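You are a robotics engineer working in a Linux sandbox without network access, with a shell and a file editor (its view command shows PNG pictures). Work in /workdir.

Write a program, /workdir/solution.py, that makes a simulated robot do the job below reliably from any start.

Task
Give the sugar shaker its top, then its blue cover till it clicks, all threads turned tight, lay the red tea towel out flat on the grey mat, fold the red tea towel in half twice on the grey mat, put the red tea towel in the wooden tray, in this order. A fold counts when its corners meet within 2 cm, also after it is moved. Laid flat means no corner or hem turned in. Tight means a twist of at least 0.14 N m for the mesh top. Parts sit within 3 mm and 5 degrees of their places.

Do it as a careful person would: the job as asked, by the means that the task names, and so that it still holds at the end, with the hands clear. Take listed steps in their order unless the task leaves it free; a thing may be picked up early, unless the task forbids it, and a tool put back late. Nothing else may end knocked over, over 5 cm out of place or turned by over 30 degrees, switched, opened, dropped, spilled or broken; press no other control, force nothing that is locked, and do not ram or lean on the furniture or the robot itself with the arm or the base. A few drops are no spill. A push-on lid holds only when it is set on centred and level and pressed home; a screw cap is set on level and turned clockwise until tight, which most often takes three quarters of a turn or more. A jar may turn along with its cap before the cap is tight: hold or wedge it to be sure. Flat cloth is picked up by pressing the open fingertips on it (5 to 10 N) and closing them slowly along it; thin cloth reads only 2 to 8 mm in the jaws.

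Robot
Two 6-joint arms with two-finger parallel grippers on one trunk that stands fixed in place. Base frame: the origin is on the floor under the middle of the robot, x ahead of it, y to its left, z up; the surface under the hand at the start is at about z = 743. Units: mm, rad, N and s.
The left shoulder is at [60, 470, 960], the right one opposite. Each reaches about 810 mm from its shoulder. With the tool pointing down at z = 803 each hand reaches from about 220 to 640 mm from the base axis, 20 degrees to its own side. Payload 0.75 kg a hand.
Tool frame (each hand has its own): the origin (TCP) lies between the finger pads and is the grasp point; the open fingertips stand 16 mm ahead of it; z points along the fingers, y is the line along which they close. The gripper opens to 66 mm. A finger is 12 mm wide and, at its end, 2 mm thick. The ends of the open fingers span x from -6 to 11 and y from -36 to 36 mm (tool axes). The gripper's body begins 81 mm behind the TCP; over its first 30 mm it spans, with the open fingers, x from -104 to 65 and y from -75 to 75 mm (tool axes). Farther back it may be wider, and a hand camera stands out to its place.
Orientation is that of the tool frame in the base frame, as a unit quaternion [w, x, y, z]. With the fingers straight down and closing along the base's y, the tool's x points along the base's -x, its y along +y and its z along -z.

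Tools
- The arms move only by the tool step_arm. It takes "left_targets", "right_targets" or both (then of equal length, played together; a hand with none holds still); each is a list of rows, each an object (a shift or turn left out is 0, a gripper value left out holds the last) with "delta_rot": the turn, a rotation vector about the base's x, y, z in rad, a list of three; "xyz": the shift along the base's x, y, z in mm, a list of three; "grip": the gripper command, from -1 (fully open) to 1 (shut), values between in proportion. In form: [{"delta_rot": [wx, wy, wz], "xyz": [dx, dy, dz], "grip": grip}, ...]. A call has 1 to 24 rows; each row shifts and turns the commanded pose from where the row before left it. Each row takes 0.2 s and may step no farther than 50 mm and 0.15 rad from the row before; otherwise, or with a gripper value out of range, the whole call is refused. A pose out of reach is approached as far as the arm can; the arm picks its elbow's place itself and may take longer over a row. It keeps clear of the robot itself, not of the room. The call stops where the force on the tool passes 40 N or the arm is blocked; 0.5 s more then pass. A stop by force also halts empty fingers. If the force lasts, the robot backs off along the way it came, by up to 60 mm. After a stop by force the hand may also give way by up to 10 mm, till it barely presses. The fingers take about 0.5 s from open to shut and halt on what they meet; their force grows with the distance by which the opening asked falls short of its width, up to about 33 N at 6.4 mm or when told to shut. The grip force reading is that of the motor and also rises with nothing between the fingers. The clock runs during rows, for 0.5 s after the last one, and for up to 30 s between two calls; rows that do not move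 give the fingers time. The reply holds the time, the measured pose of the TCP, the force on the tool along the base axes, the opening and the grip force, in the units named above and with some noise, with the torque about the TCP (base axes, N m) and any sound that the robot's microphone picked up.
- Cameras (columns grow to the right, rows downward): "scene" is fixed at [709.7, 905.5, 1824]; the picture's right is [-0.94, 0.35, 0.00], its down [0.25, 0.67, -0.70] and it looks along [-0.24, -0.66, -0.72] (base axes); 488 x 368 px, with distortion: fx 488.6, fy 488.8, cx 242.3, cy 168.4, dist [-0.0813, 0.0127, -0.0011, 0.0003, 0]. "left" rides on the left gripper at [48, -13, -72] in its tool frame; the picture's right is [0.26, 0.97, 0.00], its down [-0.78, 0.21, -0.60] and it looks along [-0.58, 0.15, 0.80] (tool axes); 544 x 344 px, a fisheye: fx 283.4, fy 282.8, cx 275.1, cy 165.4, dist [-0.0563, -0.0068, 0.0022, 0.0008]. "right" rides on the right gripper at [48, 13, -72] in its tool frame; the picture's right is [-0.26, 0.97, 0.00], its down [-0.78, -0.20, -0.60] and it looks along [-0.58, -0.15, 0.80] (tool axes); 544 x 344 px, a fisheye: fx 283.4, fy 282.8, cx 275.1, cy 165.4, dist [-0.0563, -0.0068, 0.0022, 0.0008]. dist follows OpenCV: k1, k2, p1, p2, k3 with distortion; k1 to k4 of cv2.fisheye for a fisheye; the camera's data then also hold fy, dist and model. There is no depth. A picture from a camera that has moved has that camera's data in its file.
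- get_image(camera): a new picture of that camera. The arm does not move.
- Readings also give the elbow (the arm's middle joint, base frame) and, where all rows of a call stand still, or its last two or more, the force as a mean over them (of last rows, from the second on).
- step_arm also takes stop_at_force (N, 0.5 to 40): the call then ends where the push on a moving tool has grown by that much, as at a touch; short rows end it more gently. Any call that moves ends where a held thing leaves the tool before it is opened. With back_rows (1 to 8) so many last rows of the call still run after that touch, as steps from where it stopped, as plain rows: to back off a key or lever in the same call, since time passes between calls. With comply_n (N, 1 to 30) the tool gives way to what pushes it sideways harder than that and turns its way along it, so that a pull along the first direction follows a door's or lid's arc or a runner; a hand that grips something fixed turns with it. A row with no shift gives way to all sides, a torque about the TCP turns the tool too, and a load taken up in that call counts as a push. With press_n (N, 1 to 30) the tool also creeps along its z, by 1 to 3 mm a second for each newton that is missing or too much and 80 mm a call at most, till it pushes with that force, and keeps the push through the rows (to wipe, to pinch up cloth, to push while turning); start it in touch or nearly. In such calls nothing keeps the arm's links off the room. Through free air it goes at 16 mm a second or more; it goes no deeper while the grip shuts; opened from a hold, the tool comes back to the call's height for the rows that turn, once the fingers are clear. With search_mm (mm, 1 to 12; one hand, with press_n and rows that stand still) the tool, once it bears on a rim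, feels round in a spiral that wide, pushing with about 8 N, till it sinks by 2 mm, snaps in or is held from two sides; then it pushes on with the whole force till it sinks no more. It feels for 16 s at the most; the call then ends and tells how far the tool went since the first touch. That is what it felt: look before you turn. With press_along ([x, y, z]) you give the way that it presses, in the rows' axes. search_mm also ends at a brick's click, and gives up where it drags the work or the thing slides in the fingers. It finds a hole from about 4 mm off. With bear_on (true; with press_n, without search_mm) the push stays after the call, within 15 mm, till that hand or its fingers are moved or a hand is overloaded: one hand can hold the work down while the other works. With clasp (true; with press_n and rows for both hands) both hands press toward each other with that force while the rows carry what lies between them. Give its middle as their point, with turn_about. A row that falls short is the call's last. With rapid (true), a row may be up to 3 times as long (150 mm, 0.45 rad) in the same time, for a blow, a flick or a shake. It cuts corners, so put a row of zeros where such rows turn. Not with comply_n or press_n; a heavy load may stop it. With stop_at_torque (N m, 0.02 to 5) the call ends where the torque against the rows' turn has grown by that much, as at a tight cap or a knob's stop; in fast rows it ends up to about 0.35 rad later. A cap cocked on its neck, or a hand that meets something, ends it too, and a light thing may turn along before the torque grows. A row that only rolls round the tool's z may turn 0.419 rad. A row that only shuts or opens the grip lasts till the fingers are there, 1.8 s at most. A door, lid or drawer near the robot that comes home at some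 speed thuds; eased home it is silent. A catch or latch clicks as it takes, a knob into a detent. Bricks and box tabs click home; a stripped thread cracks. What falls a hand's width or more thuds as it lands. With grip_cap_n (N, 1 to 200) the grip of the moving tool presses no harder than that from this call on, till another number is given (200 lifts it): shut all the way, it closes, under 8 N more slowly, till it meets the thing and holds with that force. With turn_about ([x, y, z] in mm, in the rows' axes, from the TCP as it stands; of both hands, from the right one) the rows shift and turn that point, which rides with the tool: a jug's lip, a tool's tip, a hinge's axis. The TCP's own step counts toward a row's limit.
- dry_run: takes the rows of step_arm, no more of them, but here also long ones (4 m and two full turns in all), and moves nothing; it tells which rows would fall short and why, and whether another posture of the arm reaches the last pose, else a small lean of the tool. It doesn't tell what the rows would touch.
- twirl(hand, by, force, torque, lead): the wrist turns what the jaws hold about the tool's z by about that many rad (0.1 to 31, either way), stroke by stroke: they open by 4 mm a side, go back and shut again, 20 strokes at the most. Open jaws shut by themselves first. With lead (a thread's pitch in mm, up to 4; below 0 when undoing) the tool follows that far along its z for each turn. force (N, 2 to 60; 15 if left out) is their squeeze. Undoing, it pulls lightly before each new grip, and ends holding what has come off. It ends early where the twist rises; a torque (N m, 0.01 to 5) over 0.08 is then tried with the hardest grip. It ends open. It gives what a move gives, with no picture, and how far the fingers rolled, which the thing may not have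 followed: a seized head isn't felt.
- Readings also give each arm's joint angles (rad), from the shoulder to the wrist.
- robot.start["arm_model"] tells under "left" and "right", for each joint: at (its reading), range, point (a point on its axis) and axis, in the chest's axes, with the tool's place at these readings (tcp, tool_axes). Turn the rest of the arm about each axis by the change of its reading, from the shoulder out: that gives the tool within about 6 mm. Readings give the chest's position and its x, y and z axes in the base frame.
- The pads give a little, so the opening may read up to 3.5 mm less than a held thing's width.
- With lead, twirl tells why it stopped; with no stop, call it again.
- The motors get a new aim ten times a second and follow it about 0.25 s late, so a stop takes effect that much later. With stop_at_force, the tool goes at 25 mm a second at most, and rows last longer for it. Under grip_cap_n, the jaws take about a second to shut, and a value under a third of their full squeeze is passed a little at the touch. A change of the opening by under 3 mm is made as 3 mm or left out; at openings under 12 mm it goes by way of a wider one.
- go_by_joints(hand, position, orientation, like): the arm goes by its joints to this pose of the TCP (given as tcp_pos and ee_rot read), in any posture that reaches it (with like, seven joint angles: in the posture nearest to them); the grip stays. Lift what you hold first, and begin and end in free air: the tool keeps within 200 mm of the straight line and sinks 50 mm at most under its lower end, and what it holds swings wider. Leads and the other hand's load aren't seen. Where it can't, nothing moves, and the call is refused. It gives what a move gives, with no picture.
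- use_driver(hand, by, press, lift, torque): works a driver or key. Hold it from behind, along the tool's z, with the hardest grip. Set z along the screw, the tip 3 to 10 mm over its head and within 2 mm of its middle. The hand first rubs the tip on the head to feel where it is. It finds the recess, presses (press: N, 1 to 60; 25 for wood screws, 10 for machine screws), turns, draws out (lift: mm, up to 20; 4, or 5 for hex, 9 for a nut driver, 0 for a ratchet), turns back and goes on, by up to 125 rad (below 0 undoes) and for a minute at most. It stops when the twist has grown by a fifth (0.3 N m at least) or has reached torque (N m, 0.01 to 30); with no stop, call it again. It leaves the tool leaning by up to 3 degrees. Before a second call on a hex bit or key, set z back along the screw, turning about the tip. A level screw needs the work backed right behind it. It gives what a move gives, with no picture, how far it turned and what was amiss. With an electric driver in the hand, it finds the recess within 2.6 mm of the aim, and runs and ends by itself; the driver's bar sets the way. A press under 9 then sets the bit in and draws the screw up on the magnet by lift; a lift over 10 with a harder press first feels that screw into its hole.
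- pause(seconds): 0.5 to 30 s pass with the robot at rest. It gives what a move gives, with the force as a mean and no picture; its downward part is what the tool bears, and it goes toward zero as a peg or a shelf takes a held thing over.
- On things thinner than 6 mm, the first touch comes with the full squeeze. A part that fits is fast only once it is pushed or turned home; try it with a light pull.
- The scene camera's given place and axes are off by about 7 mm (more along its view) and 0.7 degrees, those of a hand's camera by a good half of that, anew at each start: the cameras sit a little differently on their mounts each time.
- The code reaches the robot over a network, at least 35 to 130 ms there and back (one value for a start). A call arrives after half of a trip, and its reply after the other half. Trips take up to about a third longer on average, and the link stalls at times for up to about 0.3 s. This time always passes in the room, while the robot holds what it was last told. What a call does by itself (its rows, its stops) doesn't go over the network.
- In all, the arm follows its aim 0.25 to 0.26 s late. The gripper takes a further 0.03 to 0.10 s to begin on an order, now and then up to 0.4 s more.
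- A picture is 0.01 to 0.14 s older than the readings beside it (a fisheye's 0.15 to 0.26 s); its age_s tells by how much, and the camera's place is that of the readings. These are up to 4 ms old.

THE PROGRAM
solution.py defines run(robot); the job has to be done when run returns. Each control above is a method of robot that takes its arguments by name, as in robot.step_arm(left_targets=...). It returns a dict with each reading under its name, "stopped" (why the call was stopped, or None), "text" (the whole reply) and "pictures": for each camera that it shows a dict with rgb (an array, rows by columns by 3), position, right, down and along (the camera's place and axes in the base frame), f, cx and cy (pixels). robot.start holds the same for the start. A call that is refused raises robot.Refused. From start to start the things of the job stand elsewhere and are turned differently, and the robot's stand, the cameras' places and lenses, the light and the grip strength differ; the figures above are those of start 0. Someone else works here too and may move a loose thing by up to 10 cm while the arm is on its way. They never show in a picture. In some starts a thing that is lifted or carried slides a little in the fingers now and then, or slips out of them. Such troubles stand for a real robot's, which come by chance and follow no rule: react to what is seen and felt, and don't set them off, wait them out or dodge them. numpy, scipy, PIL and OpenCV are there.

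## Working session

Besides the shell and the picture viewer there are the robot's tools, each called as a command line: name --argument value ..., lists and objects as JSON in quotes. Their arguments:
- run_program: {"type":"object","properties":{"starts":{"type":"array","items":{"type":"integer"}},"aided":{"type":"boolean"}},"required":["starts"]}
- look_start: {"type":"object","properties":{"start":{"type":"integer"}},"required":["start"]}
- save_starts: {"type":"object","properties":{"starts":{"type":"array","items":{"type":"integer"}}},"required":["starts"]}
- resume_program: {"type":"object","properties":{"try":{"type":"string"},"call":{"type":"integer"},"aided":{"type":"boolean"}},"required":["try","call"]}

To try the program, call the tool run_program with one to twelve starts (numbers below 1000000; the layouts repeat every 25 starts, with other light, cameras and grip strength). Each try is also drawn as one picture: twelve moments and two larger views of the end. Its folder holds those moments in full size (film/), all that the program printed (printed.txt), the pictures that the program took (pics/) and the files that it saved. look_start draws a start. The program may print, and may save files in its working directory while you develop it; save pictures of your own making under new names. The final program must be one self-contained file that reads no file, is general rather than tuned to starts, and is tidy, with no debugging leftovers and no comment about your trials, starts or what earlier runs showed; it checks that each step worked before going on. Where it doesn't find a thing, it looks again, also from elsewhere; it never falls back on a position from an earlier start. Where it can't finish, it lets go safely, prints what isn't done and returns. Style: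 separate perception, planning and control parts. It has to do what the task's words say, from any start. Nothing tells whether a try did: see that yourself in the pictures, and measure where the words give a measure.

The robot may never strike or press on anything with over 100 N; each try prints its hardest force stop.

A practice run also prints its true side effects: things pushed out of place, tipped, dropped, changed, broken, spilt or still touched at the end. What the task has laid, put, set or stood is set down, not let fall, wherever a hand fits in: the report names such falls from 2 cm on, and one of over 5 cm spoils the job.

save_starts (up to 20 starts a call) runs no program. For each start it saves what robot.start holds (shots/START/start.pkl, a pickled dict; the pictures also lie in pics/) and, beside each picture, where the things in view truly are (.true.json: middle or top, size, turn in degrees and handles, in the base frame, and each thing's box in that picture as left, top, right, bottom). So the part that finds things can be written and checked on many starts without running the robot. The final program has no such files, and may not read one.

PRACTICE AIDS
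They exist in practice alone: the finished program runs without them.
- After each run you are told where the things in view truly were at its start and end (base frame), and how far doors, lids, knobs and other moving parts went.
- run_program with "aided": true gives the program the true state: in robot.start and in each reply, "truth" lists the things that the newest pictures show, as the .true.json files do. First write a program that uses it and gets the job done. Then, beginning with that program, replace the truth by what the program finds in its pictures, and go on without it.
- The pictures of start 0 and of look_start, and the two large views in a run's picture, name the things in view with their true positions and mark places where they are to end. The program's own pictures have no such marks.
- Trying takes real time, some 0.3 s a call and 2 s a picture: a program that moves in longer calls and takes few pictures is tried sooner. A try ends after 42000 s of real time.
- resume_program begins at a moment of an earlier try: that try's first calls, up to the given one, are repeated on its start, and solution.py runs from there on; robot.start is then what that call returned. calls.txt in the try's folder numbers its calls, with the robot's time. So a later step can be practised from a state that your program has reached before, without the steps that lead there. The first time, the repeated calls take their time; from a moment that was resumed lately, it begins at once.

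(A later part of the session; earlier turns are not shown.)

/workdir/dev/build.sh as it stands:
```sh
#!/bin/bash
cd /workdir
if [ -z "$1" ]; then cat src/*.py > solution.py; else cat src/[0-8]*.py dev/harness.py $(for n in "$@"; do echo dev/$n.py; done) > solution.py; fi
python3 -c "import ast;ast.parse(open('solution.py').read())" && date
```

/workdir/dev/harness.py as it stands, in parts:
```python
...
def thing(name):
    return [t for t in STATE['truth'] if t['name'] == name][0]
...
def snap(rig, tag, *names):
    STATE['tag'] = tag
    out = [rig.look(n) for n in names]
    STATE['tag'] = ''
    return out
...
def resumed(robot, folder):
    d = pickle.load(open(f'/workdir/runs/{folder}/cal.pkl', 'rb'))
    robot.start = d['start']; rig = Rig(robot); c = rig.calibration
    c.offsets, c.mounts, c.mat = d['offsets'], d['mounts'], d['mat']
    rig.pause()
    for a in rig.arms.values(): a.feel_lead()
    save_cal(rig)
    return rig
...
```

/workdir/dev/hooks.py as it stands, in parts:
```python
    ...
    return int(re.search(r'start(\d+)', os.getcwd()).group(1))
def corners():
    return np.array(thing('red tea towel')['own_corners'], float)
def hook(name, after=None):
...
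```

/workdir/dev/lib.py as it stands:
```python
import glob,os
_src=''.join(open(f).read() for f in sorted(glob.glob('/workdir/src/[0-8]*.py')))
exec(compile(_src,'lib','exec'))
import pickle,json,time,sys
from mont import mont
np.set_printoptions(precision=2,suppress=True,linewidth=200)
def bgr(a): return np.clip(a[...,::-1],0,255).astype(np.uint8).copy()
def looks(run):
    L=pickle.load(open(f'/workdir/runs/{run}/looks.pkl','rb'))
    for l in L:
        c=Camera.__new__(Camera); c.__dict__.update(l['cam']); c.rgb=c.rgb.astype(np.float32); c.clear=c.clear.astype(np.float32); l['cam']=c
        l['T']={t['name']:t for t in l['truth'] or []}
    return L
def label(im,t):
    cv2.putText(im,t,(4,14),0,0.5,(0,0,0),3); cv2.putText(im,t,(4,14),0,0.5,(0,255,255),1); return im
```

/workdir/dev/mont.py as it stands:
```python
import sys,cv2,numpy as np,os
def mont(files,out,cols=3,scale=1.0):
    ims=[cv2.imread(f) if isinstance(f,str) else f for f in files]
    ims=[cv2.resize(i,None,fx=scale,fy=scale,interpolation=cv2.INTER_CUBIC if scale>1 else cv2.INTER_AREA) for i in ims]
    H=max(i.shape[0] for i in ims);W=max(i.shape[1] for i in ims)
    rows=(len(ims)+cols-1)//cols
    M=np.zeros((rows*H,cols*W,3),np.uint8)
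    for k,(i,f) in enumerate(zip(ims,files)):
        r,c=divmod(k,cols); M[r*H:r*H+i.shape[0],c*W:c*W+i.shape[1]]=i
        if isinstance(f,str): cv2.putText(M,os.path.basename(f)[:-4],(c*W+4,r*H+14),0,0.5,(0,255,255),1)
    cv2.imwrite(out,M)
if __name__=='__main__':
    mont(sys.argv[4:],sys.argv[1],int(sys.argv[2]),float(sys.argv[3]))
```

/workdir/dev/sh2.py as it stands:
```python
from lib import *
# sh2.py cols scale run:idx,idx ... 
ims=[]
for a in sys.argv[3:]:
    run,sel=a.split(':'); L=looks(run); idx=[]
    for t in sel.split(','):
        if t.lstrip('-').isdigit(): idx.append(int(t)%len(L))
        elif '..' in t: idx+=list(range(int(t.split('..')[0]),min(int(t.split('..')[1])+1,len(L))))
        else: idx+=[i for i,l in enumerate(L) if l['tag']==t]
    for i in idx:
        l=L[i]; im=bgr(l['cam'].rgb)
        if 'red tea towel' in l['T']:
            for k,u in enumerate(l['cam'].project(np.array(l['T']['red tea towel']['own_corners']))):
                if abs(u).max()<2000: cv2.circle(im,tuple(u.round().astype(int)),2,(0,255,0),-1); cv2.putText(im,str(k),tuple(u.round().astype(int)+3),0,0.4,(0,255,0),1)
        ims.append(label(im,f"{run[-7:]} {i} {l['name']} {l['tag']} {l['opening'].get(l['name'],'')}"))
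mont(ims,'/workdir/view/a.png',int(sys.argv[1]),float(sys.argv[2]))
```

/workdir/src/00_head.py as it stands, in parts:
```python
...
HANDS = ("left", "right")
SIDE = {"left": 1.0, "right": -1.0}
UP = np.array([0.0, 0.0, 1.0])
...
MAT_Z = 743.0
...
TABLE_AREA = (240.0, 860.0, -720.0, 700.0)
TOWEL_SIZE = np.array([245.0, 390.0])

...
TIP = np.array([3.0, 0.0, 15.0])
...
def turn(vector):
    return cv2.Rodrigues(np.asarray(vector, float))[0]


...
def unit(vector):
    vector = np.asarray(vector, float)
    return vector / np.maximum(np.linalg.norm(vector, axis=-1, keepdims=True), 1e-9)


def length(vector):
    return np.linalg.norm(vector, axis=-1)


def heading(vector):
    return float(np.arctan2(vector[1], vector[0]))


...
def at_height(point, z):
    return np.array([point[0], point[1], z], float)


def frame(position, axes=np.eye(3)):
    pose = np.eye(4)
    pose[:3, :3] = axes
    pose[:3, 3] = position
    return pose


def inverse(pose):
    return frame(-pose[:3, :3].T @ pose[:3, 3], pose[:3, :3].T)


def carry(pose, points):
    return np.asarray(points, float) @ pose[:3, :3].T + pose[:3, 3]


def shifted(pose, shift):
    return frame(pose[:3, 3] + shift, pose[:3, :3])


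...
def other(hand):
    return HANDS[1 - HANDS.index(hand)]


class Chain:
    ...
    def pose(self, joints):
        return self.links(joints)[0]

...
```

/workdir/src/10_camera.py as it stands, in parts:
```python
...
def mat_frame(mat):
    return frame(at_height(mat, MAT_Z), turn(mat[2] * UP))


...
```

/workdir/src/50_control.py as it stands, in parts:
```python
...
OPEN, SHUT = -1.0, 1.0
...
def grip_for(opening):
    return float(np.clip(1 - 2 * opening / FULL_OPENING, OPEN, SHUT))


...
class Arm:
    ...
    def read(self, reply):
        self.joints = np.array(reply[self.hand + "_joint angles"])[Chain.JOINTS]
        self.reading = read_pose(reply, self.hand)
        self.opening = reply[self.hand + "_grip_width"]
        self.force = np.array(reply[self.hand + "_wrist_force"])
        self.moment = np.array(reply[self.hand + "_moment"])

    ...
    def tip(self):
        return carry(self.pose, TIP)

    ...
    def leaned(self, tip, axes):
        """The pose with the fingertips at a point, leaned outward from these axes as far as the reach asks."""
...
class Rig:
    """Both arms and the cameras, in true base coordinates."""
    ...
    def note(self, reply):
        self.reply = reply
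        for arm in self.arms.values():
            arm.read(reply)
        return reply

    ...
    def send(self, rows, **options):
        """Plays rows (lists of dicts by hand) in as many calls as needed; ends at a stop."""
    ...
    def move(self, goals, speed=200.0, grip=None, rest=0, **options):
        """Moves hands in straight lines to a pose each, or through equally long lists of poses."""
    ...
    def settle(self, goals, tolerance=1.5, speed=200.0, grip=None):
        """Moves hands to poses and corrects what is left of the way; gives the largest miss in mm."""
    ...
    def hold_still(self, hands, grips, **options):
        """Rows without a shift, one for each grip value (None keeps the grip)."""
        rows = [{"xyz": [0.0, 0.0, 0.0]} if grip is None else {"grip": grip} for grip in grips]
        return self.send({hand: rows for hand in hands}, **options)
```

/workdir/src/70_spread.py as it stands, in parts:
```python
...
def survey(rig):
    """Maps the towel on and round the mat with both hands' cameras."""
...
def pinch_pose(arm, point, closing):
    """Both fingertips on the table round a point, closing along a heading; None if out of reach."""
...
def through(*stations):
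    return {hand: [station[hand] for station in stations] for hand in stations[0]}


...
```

View /workdir/view/a.png

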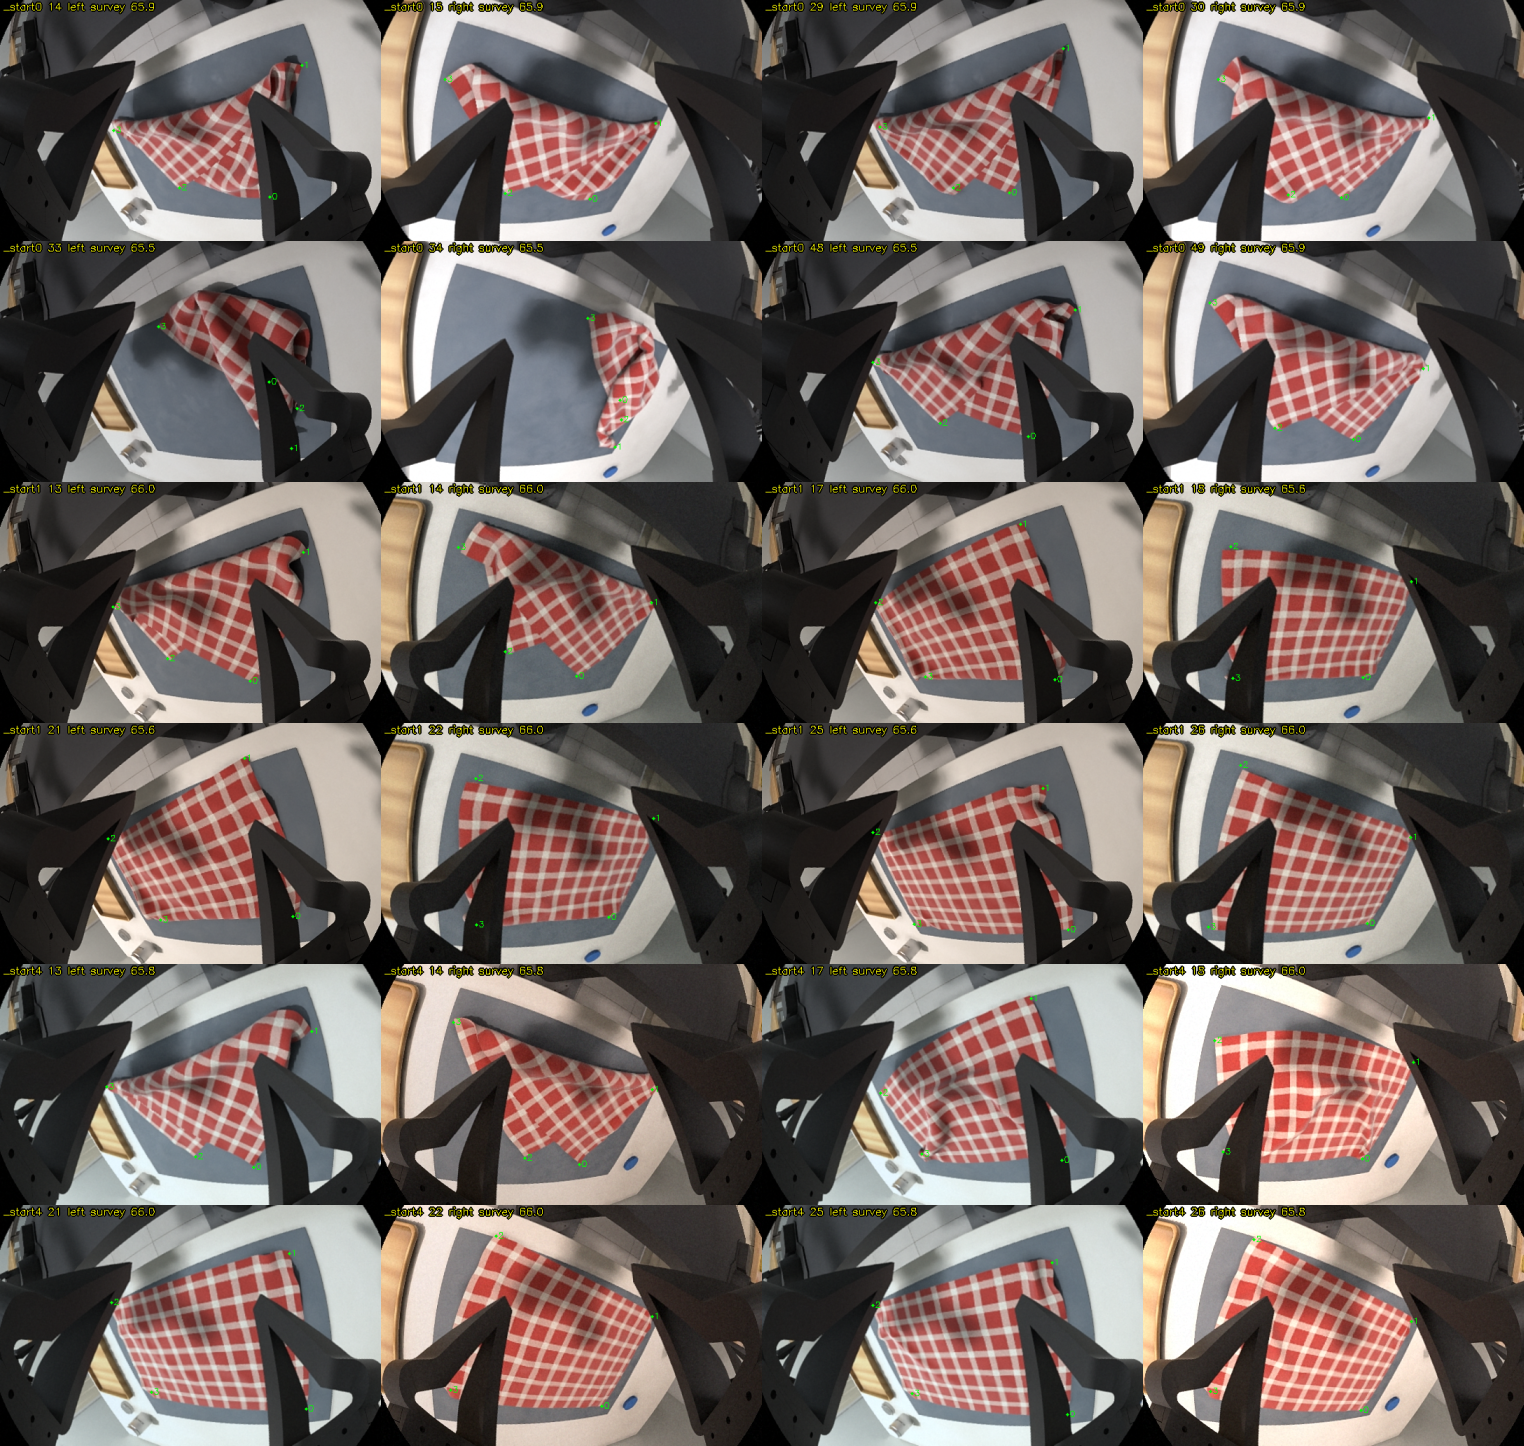

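```bash
cd /workdir/dev && python3 -c "
from lib import *
L=looks('009_start1')
for n,t in L[-1]['T'].items(): print(n,t)
"; ls ../runs/009_start1 ../runs/009_start1/film; tail -5 ../runs/009_start1/calls.txt; grep -n "pinch left aim \[274" -B12 ../runs/009_start1/log.txt | cut -c1-330
```

```text
shaker can {'name': 'shaker can', 'centre': [684.0, -273.0, 781.0], 'size': [54.0, 54.0, 82.0], 'yaw': -67.0, 'tilt': 0, 'foot_top_z': [740.0, 822.0]}
mesh top {'name': 'mesh top', 'centre': [651.0, -395.0, 750.0], 'size': [56.0, 56.0, 21.0], 'yaw': -125.0, 'tilt': 0, 'foot_top_z': [740.0, 761.0]}
blue cover {'name': 'blue cover', 'centre': [712.0, 243.0, 746.0], 'size': [56.0, 56.0, 13.0], 'yaw': -71.0, 'tilt': 0, 'foot_top_z': [740.0, 753.0]}
red tea towel {'name': 'red tea towel', 'centre': [439.0, 35.0, 745.0], 'corners': [[288.0, -159.0, 744.0], [569.0, -173.0, 755.0], [579.0, 237.0, 747.0], [314.0, 237.0, 744.0]], 'top_z': 757.0, 'own_corners': [[579.0, 237.0, 747.0], [314.0, 237.0, 744.0], [288.0, -159.0, 744.0], [569.0, -173.0, 755.0]], 'lies_open': 0.97}
grey mat {'name': 'grey mat', 'top': [443.0, 40.0, 743.0], 'size': [480.0, 350.0], 'yaw': -90.0}
linen tray {'name': 'linen tray', 'top': [411.0, -356.0, 745.0], 'size': [210.0, 270.0], 'yaw': -89.0}
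tea towel {'name': 'tea towel', 'centre': [68.0, 1048.0, 913.0], 'corners': [[-43.0, 1212.0, 912.0], [-46.0, 881.0, 911.0], [185.0, 886.0, 911.0], [185.0, 1214.0, 911.0]], 'top_z': 926.0, 'own_corners': [[-46.0, 881.0, 911.0], [-41.0, 883.0, 913.0], [-43.0, 890.0, 914.0], [-42.0, 894.0, 916.0]], 'lies_open': 0.26}
wooden tray {'name': 'wooden tray', 'centre': [411.0, -356.0, 752.0], 'size': [220.0, 280.0, 25.0], 'yaw': -89.0, 'tilt': 0, 'foot_top_z': [740.0, 765.0]}
../runs/009_start1:
cal.pkl
calls.txt
film
film.png
log.txt
looks.pkl
pics
printed.txt
solution.py

../runs/009_start1/film:
00_0s.png
01_16s.png
02_32s.png
03_53s.png
04_70s.png
05_82s.png
06_99s.png
07_123s.png
08_145s.png
09_171s.png
10_213s.png
11_246s.png
138 241.8 s step_arm
139 243.0 s step_arm
140 246.1 s step_arm
141 246.2 s get_image
142 246.3 s get_image
116-[116 193s]    . step_arm  [16, 16] 7.8s l p[345.6, 604.2, 1014.2] F[-5.1, -2.7, -3.0] M[0.02, -0.2, 0.02] w65.6 g0.1 r p[326.8, -603.9, 1008.0] F[-5.9, 2.5, -3.1] M[-0.03, -0.17, -0.04] w66.0 g0.2 
117-[117 197s]    . step_arm  [17, 17] 4.0s l p[301.4, 210.2, 935.6] F[-4.9, 4.1, 0.8] M[0.1, 0.16, -0.12] w65.6 g0.0 r p[295.8, -133.6, 937.1] F[-5.9, -5.5, -1.0] M[0.05, -0.15, -0.05] w66.0 g0.0 
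118-[118 197s] look 21 left survey can [684, -273, 781] y-67 t0 | top [651, -395, 750] y-125 t0 | cover [712, 243, 746] y-71 t0 | towel own [[535, 219, 744], [258, 208, 743], [301, -163, 744], [548, -114, 745]] top 775.0 open 0.81
119-[119 197s] look 22 right survey can [684, -273, 781] y-67 t0 | top [651, -395, 750] y-125 t0 | cover [712, 243, 746] y-71 t0 | towel own [[535, 219, 744], [258, 208, 743], [301, -163, 744], [548, -114, 745]] top 775.0 open 0.81
120-[119 197s] SURVEY 105080.0 [277.5 433.9] 33.4 hems 5  own [[535, 219, 744], [258, 208, 743], [301, -163, 744], [548, -114, 745]] top 775.0 open 0.81
121-[120 199s]    . step_arm  [9] 2.5s l p[249.8, 213.5, 813.3] F[1.7, -1.2, 2.5] M[0.2, 0.17, 0.03] w65.6 g0.0 
122-[121 199s] look 23 left take_hem can [684, -273, 781] y-67 t0 | top [651, -395, 750] y-125 t0 | cover [712, 243, 746] y-71 t0 | towel own [[535, 219, 744], [258, 208, 743], [301, -163, 744], [548, -114, 745]] top 775.0 open 0.81
123-[122 202s]    . step_arm  [11] 2.9s l p[273.4, 174.2, 820.0] F[-1.6, 2.8, -0.4] M[0.14, 0.14, 0.06] w43.6 g0.1 
124-[123 204s]    . step_arm  [4] 1.5s l p[276.1, 170.5, 780.8] F[1.9, -1.7, 3.1] M[0.17, 0.13, 0.04] w43.6 g0.0 
125-[124 205s]    . step_arm  [2] 1.8s l p[275.2, 173.1, 761.7] F[0.4, -1.2, 3.9] M[0.16, 0.1, -0.07] w43.6 g0.1 
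126-[125 206s]    . step_arm {'press_n': 7.0} [4] 4.9s l p[276.3, 172.3, 761.1] F[-0.7, 1.2, 12.7] M[0.09, 0.07, 0.02] w43.6 g0.1 
127-[126 213s]    . step_arm {'press_n': 7.0} [6] 30.3s l p[276.7, 171.1, 761.5] F[1.3, -3.5, 9.3] M[-0.19, -0.03, 0.09] w4.0 g7.5 
128:[126 213s] < pinch left aim [274.  184.8 745. ] lean 0.00 l:w4.0 tip[275.8 183.5 745.8]
```

```bash
cd /workdir && sed -i 's/TOWEL_SIZE = np.array(\[245.0, 390.0\])/TOWEL_SIZE = np.array([280.0, 410.0])/' src/00_head.py && cat >> dev/hooks.py <<'EOF'
def run_number():
    import re
    return int(re.search(r'/(\d+)_[^/]*$', os.getcwd()).group(1))
def tell(rig, tag, *cams):
    snap(rig, tag, *(cams or ('scene',)))
    t = thing('red tea towel')
    note('>>', tag, corners().astype(int).tolist(), 'top', t['top_z'], 'open', t['lies_open'], ' '.join(f"{h[0]}:w{a.opening} tip{a.tip.round(1)}" for h, a in rig.arms.items()))
def named_corners():
    c = corners(); m = c.mean(0)
    return {(f, h): int(np.argmax((c - m)[:, 0] * (1 if f == 'far' else -1) + (c - m)[:, 1] * SIDE[h])) for f in ('far', 'near') for h in HANDS}
EOF
cat > dev/f1.py <<'EOF'
def slide_grip(rig, shifts, start, end, count, **options):
    rows = {h: [{"xyz": (np.asarray(s, float) / count + [0, 0, 1e-3]).tolist(), "grip": grip_for(o)} for o in np.linspace(start, end, count + 1)[1:]] for h, s in shifts.items()}
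    for h in rows: rows[h] += [{"xyz": [0.0, 0.0, 0.0]}] * 2
    return rig.send(rows, **options)
def pinch2(rig, poses, shifts, opening, force=7.0):
    g = grip_for(opening)
    rig.move({h: shifted(p, 60 * UP) for h, p in poses.items()}, grip=g)
    rig.settle({h: shifted(p, 20 * UP) for h, p in poses.items()}, tolerance=2.0, speed=120.0)
    rig.move(poses, speed=60.0)
    rig.hold_still(list(poses), [None] * 4, press_n=force)
    tell(rig, 'pressed', *poses)
    slide_grip(rig, shifts, opening, 0, 8, press_n=force)
    tell(rig, 'pinched', *poses)
def experiment(robot):
    rig = resumed(robot, '009_start1'); v = 'ABCD'[run_number() % 4]; note('variant', v, os.getcwd()); print(v)
    tell(rig, 'start'); c = corners(); n = named_corners()
    X, Y = np.eye(3)[:2]; arms = rig.arms
    op = 30.0 if v == 'C' else 44.0
    src, dst, d = ('far', 'near', -1.0) if v != 'D' else ('near', 'far', 1.0)
    poses, shifts = {}, {}
    for h in HANDS:
        p = at_height(c[n[src, h]], MAT_Z + 2)
        if v == 'A':
            poses[h] = pinch_pose(arms[h], p + 12 * d * X - SIDE[h] * (op / 2 + 6) * Y, np.pi / 2); shifts[h] = -SIDE[h] * op / 2 * Y
        else:
            poses[h] = pinch_pose(arms[h], p + (op / 2 + 6) * d * X - SIDE[h] * 12 * Y, 0.0); shifts[h] = d * op / 2 * X
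    pinch2(rig, poses, shifts, op)
    a = {h: arms[h].tip for h in HANDS}; ax = {h: arms[h].pose[:3, :3] for h in HANDS}
    back = 12.0 if v == 'A' else op + 6
    b = {h: at_height(c[n[dst, h]], MAT_Z + 8) - d * back * X for h in HANDS}
    for h in HANDS: b[h][1] = a[h][1]
    tilt = {'A': 0.8, 'B': 0.5, 'C': 0.5, 'D': 0.0}[v]
    def st(s):
        out = {}
        for h in HANDS:
            r = length(b[h] - a[h]) / 2
            p = a[h] + (b[h] - a[h]) * (1 - np.cos(np.pi * s)) / 2 + UP * 0.85 * r * np.sin(np.pi * s)
            out[h] = arms[h].leaned(p, frame(p, turn(Y * d * tilt * s) @ ax[h]))
        return out
    rig.move(through(*[st(s) for s in (0.12, 0.3, 0.5)]), speed=100.0, grip=SHUT, rest=2); tell(rig, 'top', 'scene', 'left', 'right')
    rig.settle(through(*[st(s) for s in (0.7, 0.88, 1.0)]), speed=100.0, tolerance=3.0); tell(rig, 'placed', 'scene', 'left', 'right')
    rig.hold_still(HANDS, [grip_for(20)]); tell(rig, 'opened', 'left', 'right')
    rig.move({h: shifted(arms[h].pose, 70 * UP) for h in HANDS}, speed=80.0, rest=2); tell(rig, 'lifted', 'left', 'right')
    survey(rig); tell(rig, 'end')
EOF
dev/build.sh hooks f1
```

```text
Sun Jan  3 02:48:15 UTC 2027
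```

resume_program --try "009_start1" --call 142 --aided true

```text
start 1: the program ran to its end; ended at 276 s after 34 calls; force stops 0; side effects: none; picture: runs/010_start1/film.png
truly, at the start (base frame, mm): shaker can middle [684.0, -273.0, 781.0], turned -67.0 degrees; mesh top middle [651.0, -395.0, 750.0], turned -125.0 degrees; blue cover middle [712.0, 243.0, 746.0], turned -71.0 degrees; red tea towel middle [428.0, 441.0, 762.0], its own corners [[390.0, 416.0, 742.0], [424.0, 328.0, 741.0], [496.0, 342.0, 770.0], [512.0, 543.0, 741.0]], 26% lying open; grey mat top [443.0, 40.0, 743.0], turned -90.0 degrees; linen tray top [411.0, -356.0, 745.0], turned -89.0 degrees; tea towel middle [68.0, 1048.0, 913.0], its own corners [[-46.0, 881.0, 911.0], [-41.0, 883.0, 913.0], [-43.0, 890.0, 914.0], [-42.0, 894.0, 916.0]], 26% lying open; wooden tray middle [411.0, -356.0, 752.0], turned -89.0 degrees
truly, at the end (base frame, mm): shaker can middle [684.0, -273.0, 781.0], turned -67.0 degrees; mesh top middle [651.0, -395.0, 750.0], turned -125.0 degrees; blue cover middle [712.0, 243.0, 746.0], turned -71.0 degrees; red tea towel middle [437.0, 35.0, 744.0], its own corners [[578.0, 241.0, 745.0], [304.0, 241.0, 744.0], [291.0, -165.0, 744.0], [572.0, -171.0, 754.0]], 98% lying open; grey mat top [443.0, 40.0, 743.0], turned -90.0 degrees; linen tray top [411.0, -356.0, 745.0], turned -89.0 degrees; wooden tray middle [411.0, -356.0, 752.0], turned -89.0 degrees
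C
```

```bash
cd /workdir; ls runs | tail -3
```

```text
009_start6
009_start7
010_start1
```

```bash
cd /workdir; grep -v '\] look' runs/010_start1/log.txt | cut -c1-400; cd dev; python3 sh2.py 4 0.7 010_start1:pressed,pinched,top,placed,opened,lifted
```

```text
[1 247s]    . pause {'seconds': 0.5} [] 1.2s l p[300.7, 207.6, 938.9] F[-7.1, 1.9, -0.8] M[0.01, -0.2, 0.06] w65.6 g0.1 r p[298.2, -129.2, 943.4] F[-6.6, -4.8, -0.7] M[0.0, -0.16, -0.04] w66.0 g0.1 
[1 247s] cal [444.   47.5   0. ] [-36.4  -0.6   3.3  36.5  38.6  74.8] [ 12.4  -0.2  -2.4   8.9 -44.1  15.9] [-0.1 -1.  -5.9] [ 1.  -1.4 -2.1]
[1 247s] variant C /workdir/runs/010_start1
[2 247s] >> start [[579, 237, 747], [314, 237, 744], [288, -159, 744], [569, -173, 755]] top 757.0 open 0.97 l:w65.6 tip[292.7 210.7 930.3] r:w66.0 tip[ 293.2 -116.4  930.8]
[3 250s]    . step_arm  [8, 8] 2.7s l p[557.3, 202.7, 819.5] F[-11.1, 4.4, 0.6] M[-0.09, -0.08, 0.04] w29.6 g0.1 r p[541.9, -169.6, 821.0] F[-12.3, -7.8, 0.4] M[0.05, 0.05, -0.01] w30.0 g0.0 
[4 251s]    . step_arm  [4, 4] 1.7s l p[559.3, 207.2, 781.4] F[2.9, -2.8, 2.0] M[0.17, 0.16, 0.01] w29.6 g0.1 r p[547.8, -170.6, 780.7] F[2.1, 1.0, 2.7] M[-0.04, 0.17, -0.01] w30.0 g0.0 
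[5 253s]    . step_arm  [3] 1.5s r p[544.2, -171.9, 774.5] F[12.5, 8.2, -3.9] M[-0.02, 0.05, -0.03] w30.0 g0.0 
[6 254s]    . step_arm  [3] 1.3s r p[543.7, -170.2, 779.8] F[1.2, 0.2, -2.9] M[0.08, 0.01, 0.0] w30.0 g0.1 
[7 255s]    . step_arm  [2, 2] 1.8s l p[559.1, 205.7, 761.2] F[-1.0, 0.7, 2.8] M[0.13, 0.2, -0.03] w29.6 g0.1 r p[546.9, -168.5, 766.6] F[-2.8, -1.9, 2.5] M[-0.08, 0.15, -0.01] w30.0 g0.0 
[8 256s]    . step_arm {'press_n': 7.0} [4, 4] 5.0s l p[560.5, 204.9, 761.0] F[-2.4, 1.6, 8.6] M[0.2, 0.31, -0.01] w30.0 g0.1 r p[548.5, -167.5, 760.2] F[-1.4, -0.5, 7.6] M[-0.14, 0.24, 0.02] w30.4 g1.0 
[9 257s]    . pause {'seconds': 0.5} [] 4.2s l p[560.5, 204.9, 761.0] F[-2.7, 1.7, 9.9] M[0.23, 0.32, -0.02] w30.0 g0.5 r p[548.6, -167.4, 760.2] F[-0.5, -1.2, 7.2] M[-0.16, 0.26, 0.01] w30.4 g0.9 
[11 257s] >> pressed [[580, 237, 744], [314, 237, 744], [288, -159, 744], [574, -172, 744]] top 757.0 open 0.98 l:w30.0 tip[559.2 224.2 745.1] r:w30.4 tip[ 552.2 -157.6  746. ]
[12 260s]    . step_arm {'press_n': 7.0} [10, 10] 11.0s l p[549.4, 206.4, 760.9] F[10.9, -5.7, 9.3] M[0.16, 0.15, -0.02] w0.0 g23.5 r p[538.4, -168.9, 759.8] F[13.7, 7.6, 9.4] M[-0.12, 0.04, 0.05] w0.0 g23.6 
[13 261s]    . pause {'seconds': 0.5} [] 4.4s l p[549.4, 206.4, 760.9] F[12.0, -5.5, 8.7] M[0.2, 0.18, -0.07] w0.0 g23.6 r p[538.4, -168.9, 759.8] F[13.7, 7.8, 8.5] M[-0.14, 0.05, 0.0] w0.0 g23.3 
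[15 261s] >> pinched [[585, 236, 744], [317, 242, 744], [296, -167, 744], [576, -172, 754]] top 756.0 open 0.99 l:w0.0 tip[548.2 225.6 744.9] r:w0.0 tip[ 542.1 -159.1  745.6]
[16 264s]    . step_arm  [11, 11] 6.6s l p[434.9, 207.9, 834.0] F[6.8, -5.1, -1.4] M[0.14, 0.16, 0.07] w0.0 g24.0 r p[417.0, -172.6, 835.8] F[6.3, 6.9, -2.1] M[-0.1, 0.15, -0.04] w0.0 g23.2 
[19 264s] >> top [[580, 239, 745], [317, 242, 744], [293, -164, 744], [572, -171, 754]] top 756.0 open 0.97 l:w0.0 tip[438.2 227.9 816.6] r:w0.0 tip[ 421.5 -162.7  822.7]
[20 267s]    . step_arm  [10, 10] 5.4s l p[332.6, 203.3, 762.0] F[0.4, -2.4, 1.7] M[0.13, -0.09, 0.14] w0.0 g23.2 r p[323.7, -166.1, 767.3] F[0.6, 1.9, 1.6] M[-0.1, -0.04, -0.13] w0.0 g23.4 
[23 267s] >> placed [[580, 239, 745], [317, 242, 744], [293, -164, 744], [572, -171, 754]] top 756.0 open 0.97 l:w0.0 tip[350.3 225.3 749.1] r:w0.0 tip[ 323.7 -157.2  752.3]
[24 269s]    . step_arm  [1, 1] 4.4s l p[333.7, 202.9, 764.1] F[3.4, 0.9, 9.9] M[-0.12, 0.05, -0.16] w18.4 g0.0 r p[323.7, -166.1, 767.2] F[0.8, -0.3, 1.3] M[-0.07, 0.01, -0.01] w20.0 g0.0 
[25 270s]    . pause {'seconds': 0.5} [] 4.1s l p[333.7, 202.9, 764.1] F[2.2, 1.1, 10.4] M[-0.08, 0.07, -0.17] w18.4 g0.1 r p[323.7, -166.1, 767.2] F[0.8, -0.6, 3.1] M[0.01, -0.01, 0.02] w20.0 g0.0 
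[27 270s] >> opened [[580, 240, 745], [314, 240, 756], [291, -165, 744], [572, -171, 754]] top 756.0 open 0.98 l:w18.4 tip[351.6 225.  751.2] r:w20.0 tip[ 323.7 -157.3  752.1]
[28 272s]    . step_arm  [7, 7] 5.7s l p[335.4, 202.1, 835.7] F[-0.3, 0.8, -4.5] M[-0.17, 0.05, -0.12] w20.0 g0.0 r p[321.4, -169.7, 835.3] F[-0.2, 0.6, -4.6] M[-0.11, -0.06, -0.06] w20.0 g0.0 
[30 272s] >> lifted [[578, 241, 745], [304, 241, 744], [291, -165, 744], [572, -171, 754]] top 754.0 open 0.98 l:w20.0 tip[349.3 224.2 820.4] r:w20.0 tip[ 323.3 -160.   821.5]
[31 276s]    . step_arm  [15, 15] 5.0s l p[301.3, 208.3, 938.2] F[-6.0, 1.6, 0.0] M[-0.02, -0.22, 0.06] w66.0 g0.0 r p[298.0, -126.8, 942.2] F[-6.2, -4.8, -0.8] M[0.02, -0.19, -0.04] w65.6 g0.0 
[34 276s] >> end [[578, 241, 745], [304, 241, 744], [291, -165, 744], [572, -171, 754]] top 754.0 open 0.98 l:w66.0 tip[293.3 211.5 929.4] r:w65.6 tip[ 292.9 -114.   929.6]
```

View /workdir/view/a.png

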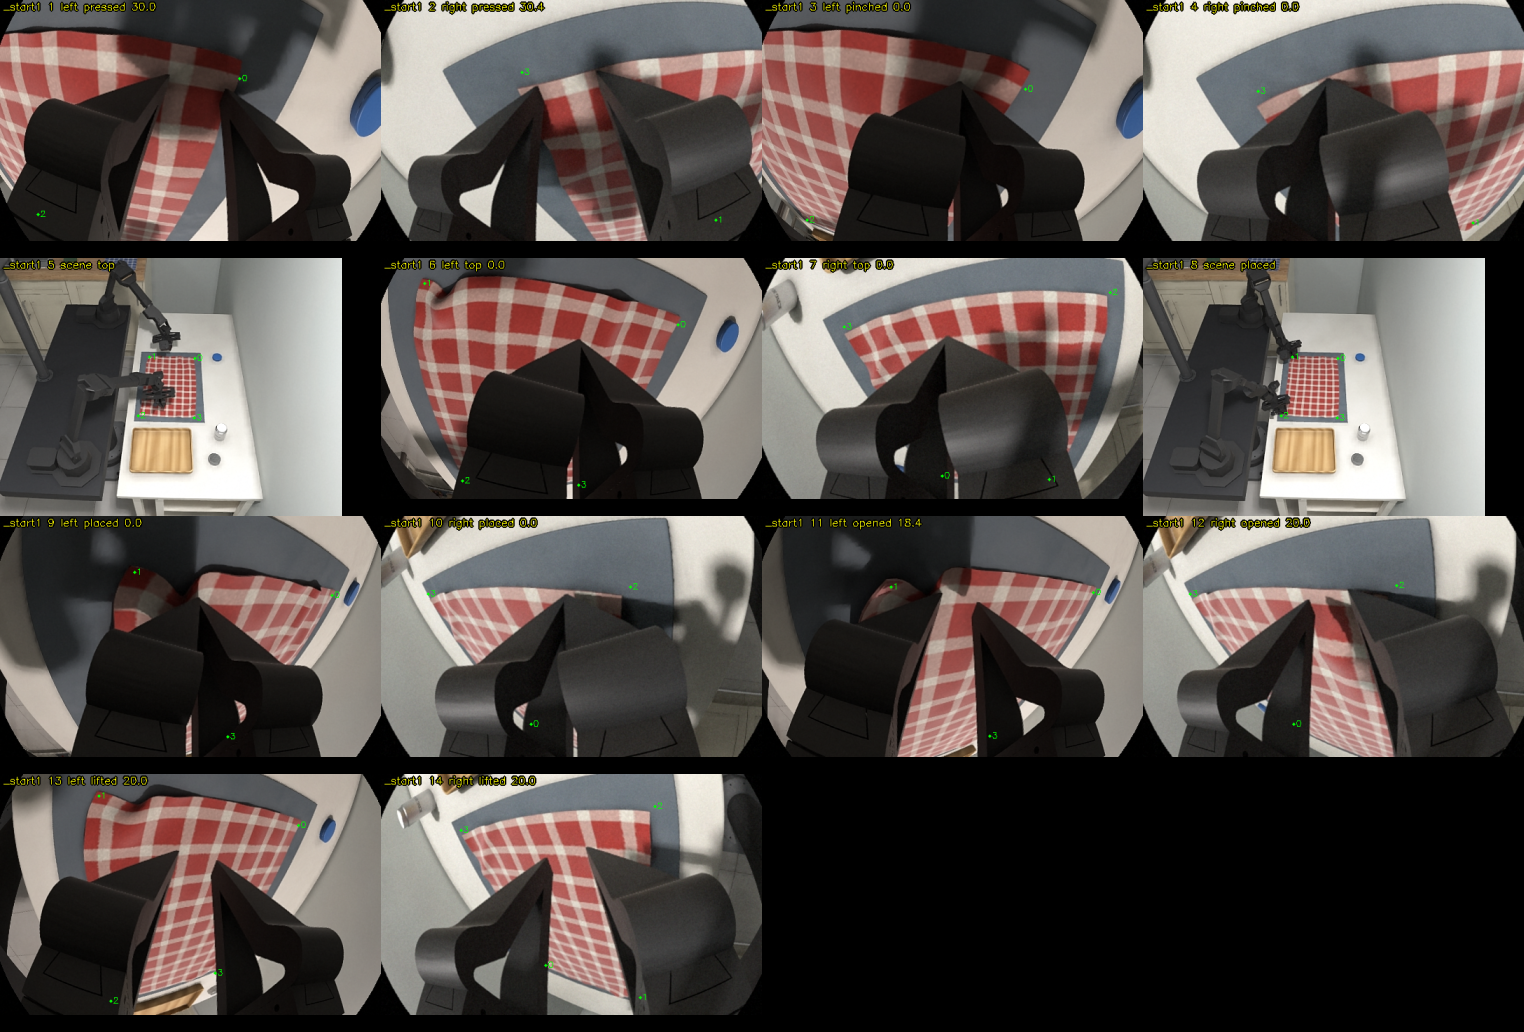

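```bash
cd /workdir && python3 - <<'EOF'
import re
s=open('dev/hooks.py').read()
s=s.replace('''def corners():
    return np.array(thing('red tea towel')['own_corners'], float)''','''RIG = []
def to_cal(points):
    m = thing('grey mat'); true = frame(m['top'], turn(np.radians(m['yaw'] + 90) * UP))
    return carry(mat_frame(RIG[-1].calibration.mat) @ inverse(true), points)
_init = Rig.__init__
def _kept(self, robot): _init(self, robot); RIG.append(self)
Rig.__init__ = _kept
def corners():
    return to_cal(np.array(thing('red tea towel')['own_corners'], float))''')
s+='''def slide_grip(rig, shifts, start, end, count, **options):
    rows = {h: [{"xyz": (np.asarray(s, float) / count + [0, 0, 1e-3]).tolist(), "grip": grip_for(o)} for o in np.linspace(start, end, count + 1)[1:]] for h, s in shifts.items()}
    for h in rows: rows[h] += [{"xyz": [0.0, 0.0, 0.0]}] * 2
    return rig.send(rows, **options)
'''
open('dev/hooks.py','w').write(s)
s=open('dev/lib.py').read()
s=s.replace("    return L\n","""        if 'red tea towel' in l['T'] and 'grey mat' in l['T']:
            m=l['T']['grey mat']; true=frame(m['top'],turn(np.radians(m['yaw']+90)*UP)); l['to_cal']=mat_frame(l['mat'])@inverse(true)
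            l['corners']=carry(l['to_cal'],np.array(l['T']['red tea towel']['own_corners']))
    return L
""")
open('dev/lib.py','w').write(s)
s=open('dev/sh2.py').read()
s=s.replace("if 'red tea towel' in l['T']:","if 'corners' in l:").replace("np.array(l['T']['red tea towel']['own_corners'])","l['corners']")
open('dev/sh2.py','w').write(s)
EOF
cat > dev/f2.py <<'EOF'
def experiment(robot):
    rig = resumed(robot, '009_start1'); arms = rig.arms
    tell(rig, 'start'); n = named_corners()
    k = 0
    for src in ('far', 'near'):
      for mode, op, margin, shift, force in [('across', 44, 6, 1, 7), ('across', 54, 6, 1, 7), ('across', 64, 6, 1, 7), ('across', 54, 2, 0, 7), ('across', 54, 6, 0, 7),
                                      ('along', 44, 6, 1, 7), ('along', 54, 6, 1, 7), ('along', 64, 6, 1, 7), ('diag', 54, 10, 1, 7), ('diag', 64, 10, 1, 7)]:
        c = corners(); poses, shifts = {}, {}
        for h in HANDS:
            p = at_height(c[n[src, h]], MAT_Z + 2)
            X = unit(at_height(c[n['near' if src == 'far' else 'far', h]] - p, 0)); Y = unit(at_height(c[n[src, other(h)]] - p, 0))
            way, side = {'across': (X, Y), 'along': (Y, X), 'diag': (unit(X + Y), 0 * X)}[mode]
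            poses[h] = pinch_pose(arms[h], p + (op / 2 + margin) * way + 11 * side, heading(way)); shifts[h] = shift * op / 2 * way
        rig.move({h: shifted(p, 35 * UP) for h, p in poses.items()}, grip=grip_for(op))
        rig.move({h: shifted(p, 12 * UP) for h, p in poses.items()}, speed=80.0)
        rig.move(poses, speed=60.0)
        rig.hold_still(list(poses), [None] * 3, press_n=force)
        miss = [length((arms[h].tip - carry(poses[h], TIP))[:2]).round(1) for h in HANDS]
        slide_grip(rig, shifts, op, 0, 10, press_n=force)
        w = [arms[h].opening for h in HANDS]
        snap(rig, f'{mode}{op}', 'left', 'right'); d = corners() - c
        note('PINCH', src, mode, op, margin, shift, force, 'w', w, 'miss', miss, 'corner-tip', [(corners()[n[src, h]] - arms[h].tip).round().tolist() for h in HANDS], 'moved', length(d).round())
        slide_grip(rig, {h: -s for h, s in shifts.items()}, 0, op, 6, press_n=3.0)
        rig.move({h: shifted(arms[h].pose, 35 * UP) for h in HANDS}, speed=120.0)
        snap(rig, 'after', 'scene'); note('   AFTER', (corners() - c).round().tolist(), thing('red tea towel')['top_z'], thing('red tea towel')['lies_open'])
EOF
dev/build.sh hooks f2
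```

```text
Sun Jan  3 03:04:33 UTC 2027
```

resume_program --try "009_start1" --call 142 --aided true

```text
start 1: the program ran to its end; ended at 544 s after 242 calls; force stops 0; side effects: none; picture: runs/011_start1/film.png
truly, at the start (base frame, mm): shaker can middle [684.0, -273.0, 781.0], turned -67.0 degrees; mesh top middle [651.0, -395.0, 750.0], turned -125.0 degrees; blue cover middle [712.0, 243.0, 746.0], turned -71.0 degrees; red tea towel middle [428.0, 441.0, 762.0], its own corners [[390.0, 416.0, 742.0], [424.0, 328.0, 741.0], [496.0, 342.0, 770.0], [512.0, 543.0, 741.0]], 26% lying open; grey mat top [443.0, 40.0, 743.0], turned -90.0 degrees; linen tray top [411.0, -356.0, 745.0], turned -89.0 degrees; tea towel middle [68.0, 1048.0, 913.0], its own corners [[-46.0, 881.0, 911.0], [-41.0, 883.0, 913.0], [-43.0, 890.0, 914.0], [-42.0, 894.0, 916.0]], 26% lying open; wooden tray middle [411.0, -356.0, 752.0], turned -89.0 degrees
truly, at the end (base frame, mm): shaker can middle [684.0, -273.0, 781.0], turned -67.0 degrees; mesh top middle [651.0, -395.0, 750.0], turned -125.0 degrees; blue cover middle [712.0, 243.0, 746.0], turned -71.0 degrees; red tea towel middle [460.0, 45.0, 745.0], its own corners [[600.0, 249.0, 745.0], [330.0, 247.0, 747.0], [321.0, -154.0, 744.0], [594.0, -155.0, 748.0]], 96% lying open; grey mat top [443.0, 40.0, 743.0], turned -90.0 degrees; linen tray top [411.0, -356.0, 745.0], turned -89.0 degrees; wooden tray middle [411.0, -356.0, 752.0], turned -89.0 degrees
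```

```bash
cd /workdir; grep -E 'PINCH|AFTER|Error' runs/011_start1/log.txt | sed 's/np.float64//g; s/\.0\b//g' | cut -c1-220; cd dev; python3 sh2.py 6 0.48 011_start1:across44,across54,across64,along44,along54,along64,diag54,diag64
```

```text
[10 257s] PINCH far across 44 6 1 7 w [2.4, 2] miss [(1.8), (4.2)] corner-tip [[0, 13, -2], [18, -12, -2]] moved [44.  4. 15. 26.]
[14 262s]    AFTER [[-6, 2, -3], [3, 3, 0], [10, -10, 0], [-1, 4, -3]] 758 0.95
[22 271s] PINCH far across 54 6 1 7 w [3.2, 3.2] miss [(0.5), (0.1)] corner-tip [[15, 13, -1], [17, -11, -1]] moved [39.  4.  9. 37.]
[26 275s]    AFTER [[-8, 1, 1], [-3, -3, 0], [-1, 1, 0], [6, -2, -1]] 762 0.95
[34 285s] PINCH far across 64 6 1 7 w [4.4, 2.8] miss [(4), (2.4)] corner-tip [[32, 15, -1], [17, -12, -2]] moved [26.  1.  9. 47.]
[38 290s]    AFTER [[-1, -1, -1], [-3, -4, 0], [3, -3, 0], [-2, -0, -2]] 757 0.95
[46 303s] PINCH far across 54 2 0 7 w [1.6, 2.4] miss [(3.5), (4)] corner-tip [[0, 12, -1], [18, -8, -2]] moved [23.  7. 22.  9.]
[50 310s]    AFTER [[6, 3, 1], [7, 2, 0], [20, -6, 0], [9, 1, 0]] 767 0.94
[58 326s] PINCH far across 54 6 0 7 w [2, 2.4] miss [(5.3), (0.8)] corner-tip [[-0, 14, -2], [17, -9, -2]] moved [24.  4.  3. 15.]
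[62 331s]    AFTER [[3, 0, -1], [4, 1, 0], [2, 1, 0], [1, -1, -1]] 762 0.93
[70 340s] PINCH far along 44 6 1 7 w [12, 12] miss [(4), (3.1)] corner-tip [[10, 9, -1], [9, -17, -3]] moved [34.  0.  3. 21.]
[74 345s]    AFTER [[19, -12, 5], [-1, -0, 0], [-6, 2, 0], [9, -3, -1]] 755 0.95
[82 353s] PINCH far along 54 6 1 7 w [33.6, 33.2] miss [(2.1), (3.4)] corner-tip [[11, 23, -1], [11, -15, -3]] moved [20.  4.  6. 29.]
[86 357s]    AFTER [[5, 0, -5], [-1, -4, 0], [-2, -3, 0], [5, -6, -1]] 753 0.99
[94 365s] PINCH far along 64 6 1 7 w [38.4, 36] miss [(6.3), (5.6)] corner-tip [[3, 52, -7], [11, -24, -3]] moved [ 2.  2.  9. 29.]
[98 370s]    AFTER [[-4, 31, 0], [-5, 8, 0], [12, 14, 0], [11, 32, 6]] 753 0.97
[106 379s] PINCH far diag 54 10 1 7 w [2.8, 2.8] miss [(5.7), (4.2)] corner-tip [[3, 6, -2], [8, -10, -4]] moved [46. 20. 11. 41.]
[110 384s]    AFTER [[3, -2, 0], [18, 8, 0], [10, 5, 0], [2, 0, -5]] 760 0.96
[118 393s] PINCH far diag 64 10 1 7 w [2.8, 2.4] miss [(3.4), (5.2)] corner-tip [[5, 6, -2], [7, -8, -4]] moved [57. 11.  5. 50.]
[122 397s]    AFTER [[0, -2, 0], [11, 4, 0], [5, 2, 0], [3, 0, 1]] 760 0.95
[130 407s] PINCH near across 44 6 1 7 w [2, 1.6] miss [(4.8), (1.6)] corner-tip [[-12, 1, -1], [-4, -2, -3]] moved [ 5. 43. 50.  2.]
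[134 412s]    AFTER [[6, 0, 0], [-2, -7, 4], [6, 4, 0], [7, 1, 0]] 757 0.95
[142 420s] PINCH near across 54 6 1 7 w [2.8, 2.8] miss [(1.2), (1.4)] corner-tip [[-17, 9, -1], [-12, -9, -2]] moved [ 0. 44. 48.  1.]
[146 425s]    AFTER [[0, 0, 0], [-5, -1, -4], [-4, -3, 0], [2, 1, 0]] 757 0.97
[154 433s] PINCH near across 64 6 1 7 w [3.2, 3.6] miss [(2.7), (2.4)] corner-tip [[-19, 10, -1], [-14, -12, -2]] moved [ 4. 48. 56.  3.]
[158 438s]    AFTER [[4, 0, 1], [2, 1, 0], [2, -1, 0], [2, 0, 0]] 757 0.96
[166 450s] PINCH near across 54 2 0 7 w [2.4, 2.4] miss [(6.7), (2.4)] corner-tip [[-16, 9, -1], [-14, -11, -2]] moved [ 1. 22. 20. 16.]
[170 455s]    AFTER [[0, 0, 0], [-6, -3, 0], [-11, -0, 0], [-13, -6, 0]] 753 0.97
[178 466s] PINCH near across 54 6 0 7 w [2.4, 2.4] miss [(0.9), (2.5)] corner-tip [[-15, 5, -1], [-14, -10, -2]] moved [ 9. 20. 22. 11.]
[182 472s]    AFTER [[-9, -2, 0], [-6, 2, 0], [-8, -2, 0], [-11, -3, 1]] 757 0.97
[190 482s] PINCH near along 44 6 1 7 w [2.4, 2.4] miss [(4.1), (2.4)] corner-tip [[-12, 14, -1], [-16, -10, -2]] moved [ 1. 38. 37.  5.]
[194 487s]    AFTER [[0, -1, 0], [3, 3, 0], [-2, -1, 0], [-3, -0, -1]] 759 0.96
[202 496s] PINCH near along 54 6 1 7 w [2.8, 3.2] miss [(2.3), (0.5)] corner-tip [[-13, 16, -1], [-13, -13, -3]] moved [ 0. 43. 45.  0.]
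[206 500s]    AFTER [[0, 0, 0], [5, 5, 0], [-2, 5, 0], [0, 0, 0]] 761 0.97
[214 509s] PINCH near along 64 6 1 7 w [2.8, 2.4] miss [(2.3), (2.4)] corner-tip [[-14, 3, -3], [-16, -4, -3]] moved [ 3. 64. 68.  7.]
[218 514s]    AFTER [[1, 2, 0], [-4, -4, 0], [-2, 4, 0], [-1, 2, 0]] 756 0.97
[226 525s] PINCH near diag 54 10 1 7 w [2.4, 2.8] miss [(0.1), (1.3)] corner-tip [[-5, 6, -2], [-4, -6, -3]] moved [ 4. 54. 56.  0.]
[230 530s]    AFTER [[1, -7, 0], [0, -1, 3], [-1, -4, 3], [0, 0, 0]] 756 0.97
[238 539s] PINCH near diag 64 10 1 7 w [3.2, 3.2] miss [(1.7), (0.7)] corner-tip [[-10, 10, -1], [-5, -3, -3]] moved [ 0. 57. 71.  4.]
[242 544s]    AFTER [[0, 0, 0], [-1, -0, 0], [2, 0, -3], [-2, -2, 0]] 756 0.96
```

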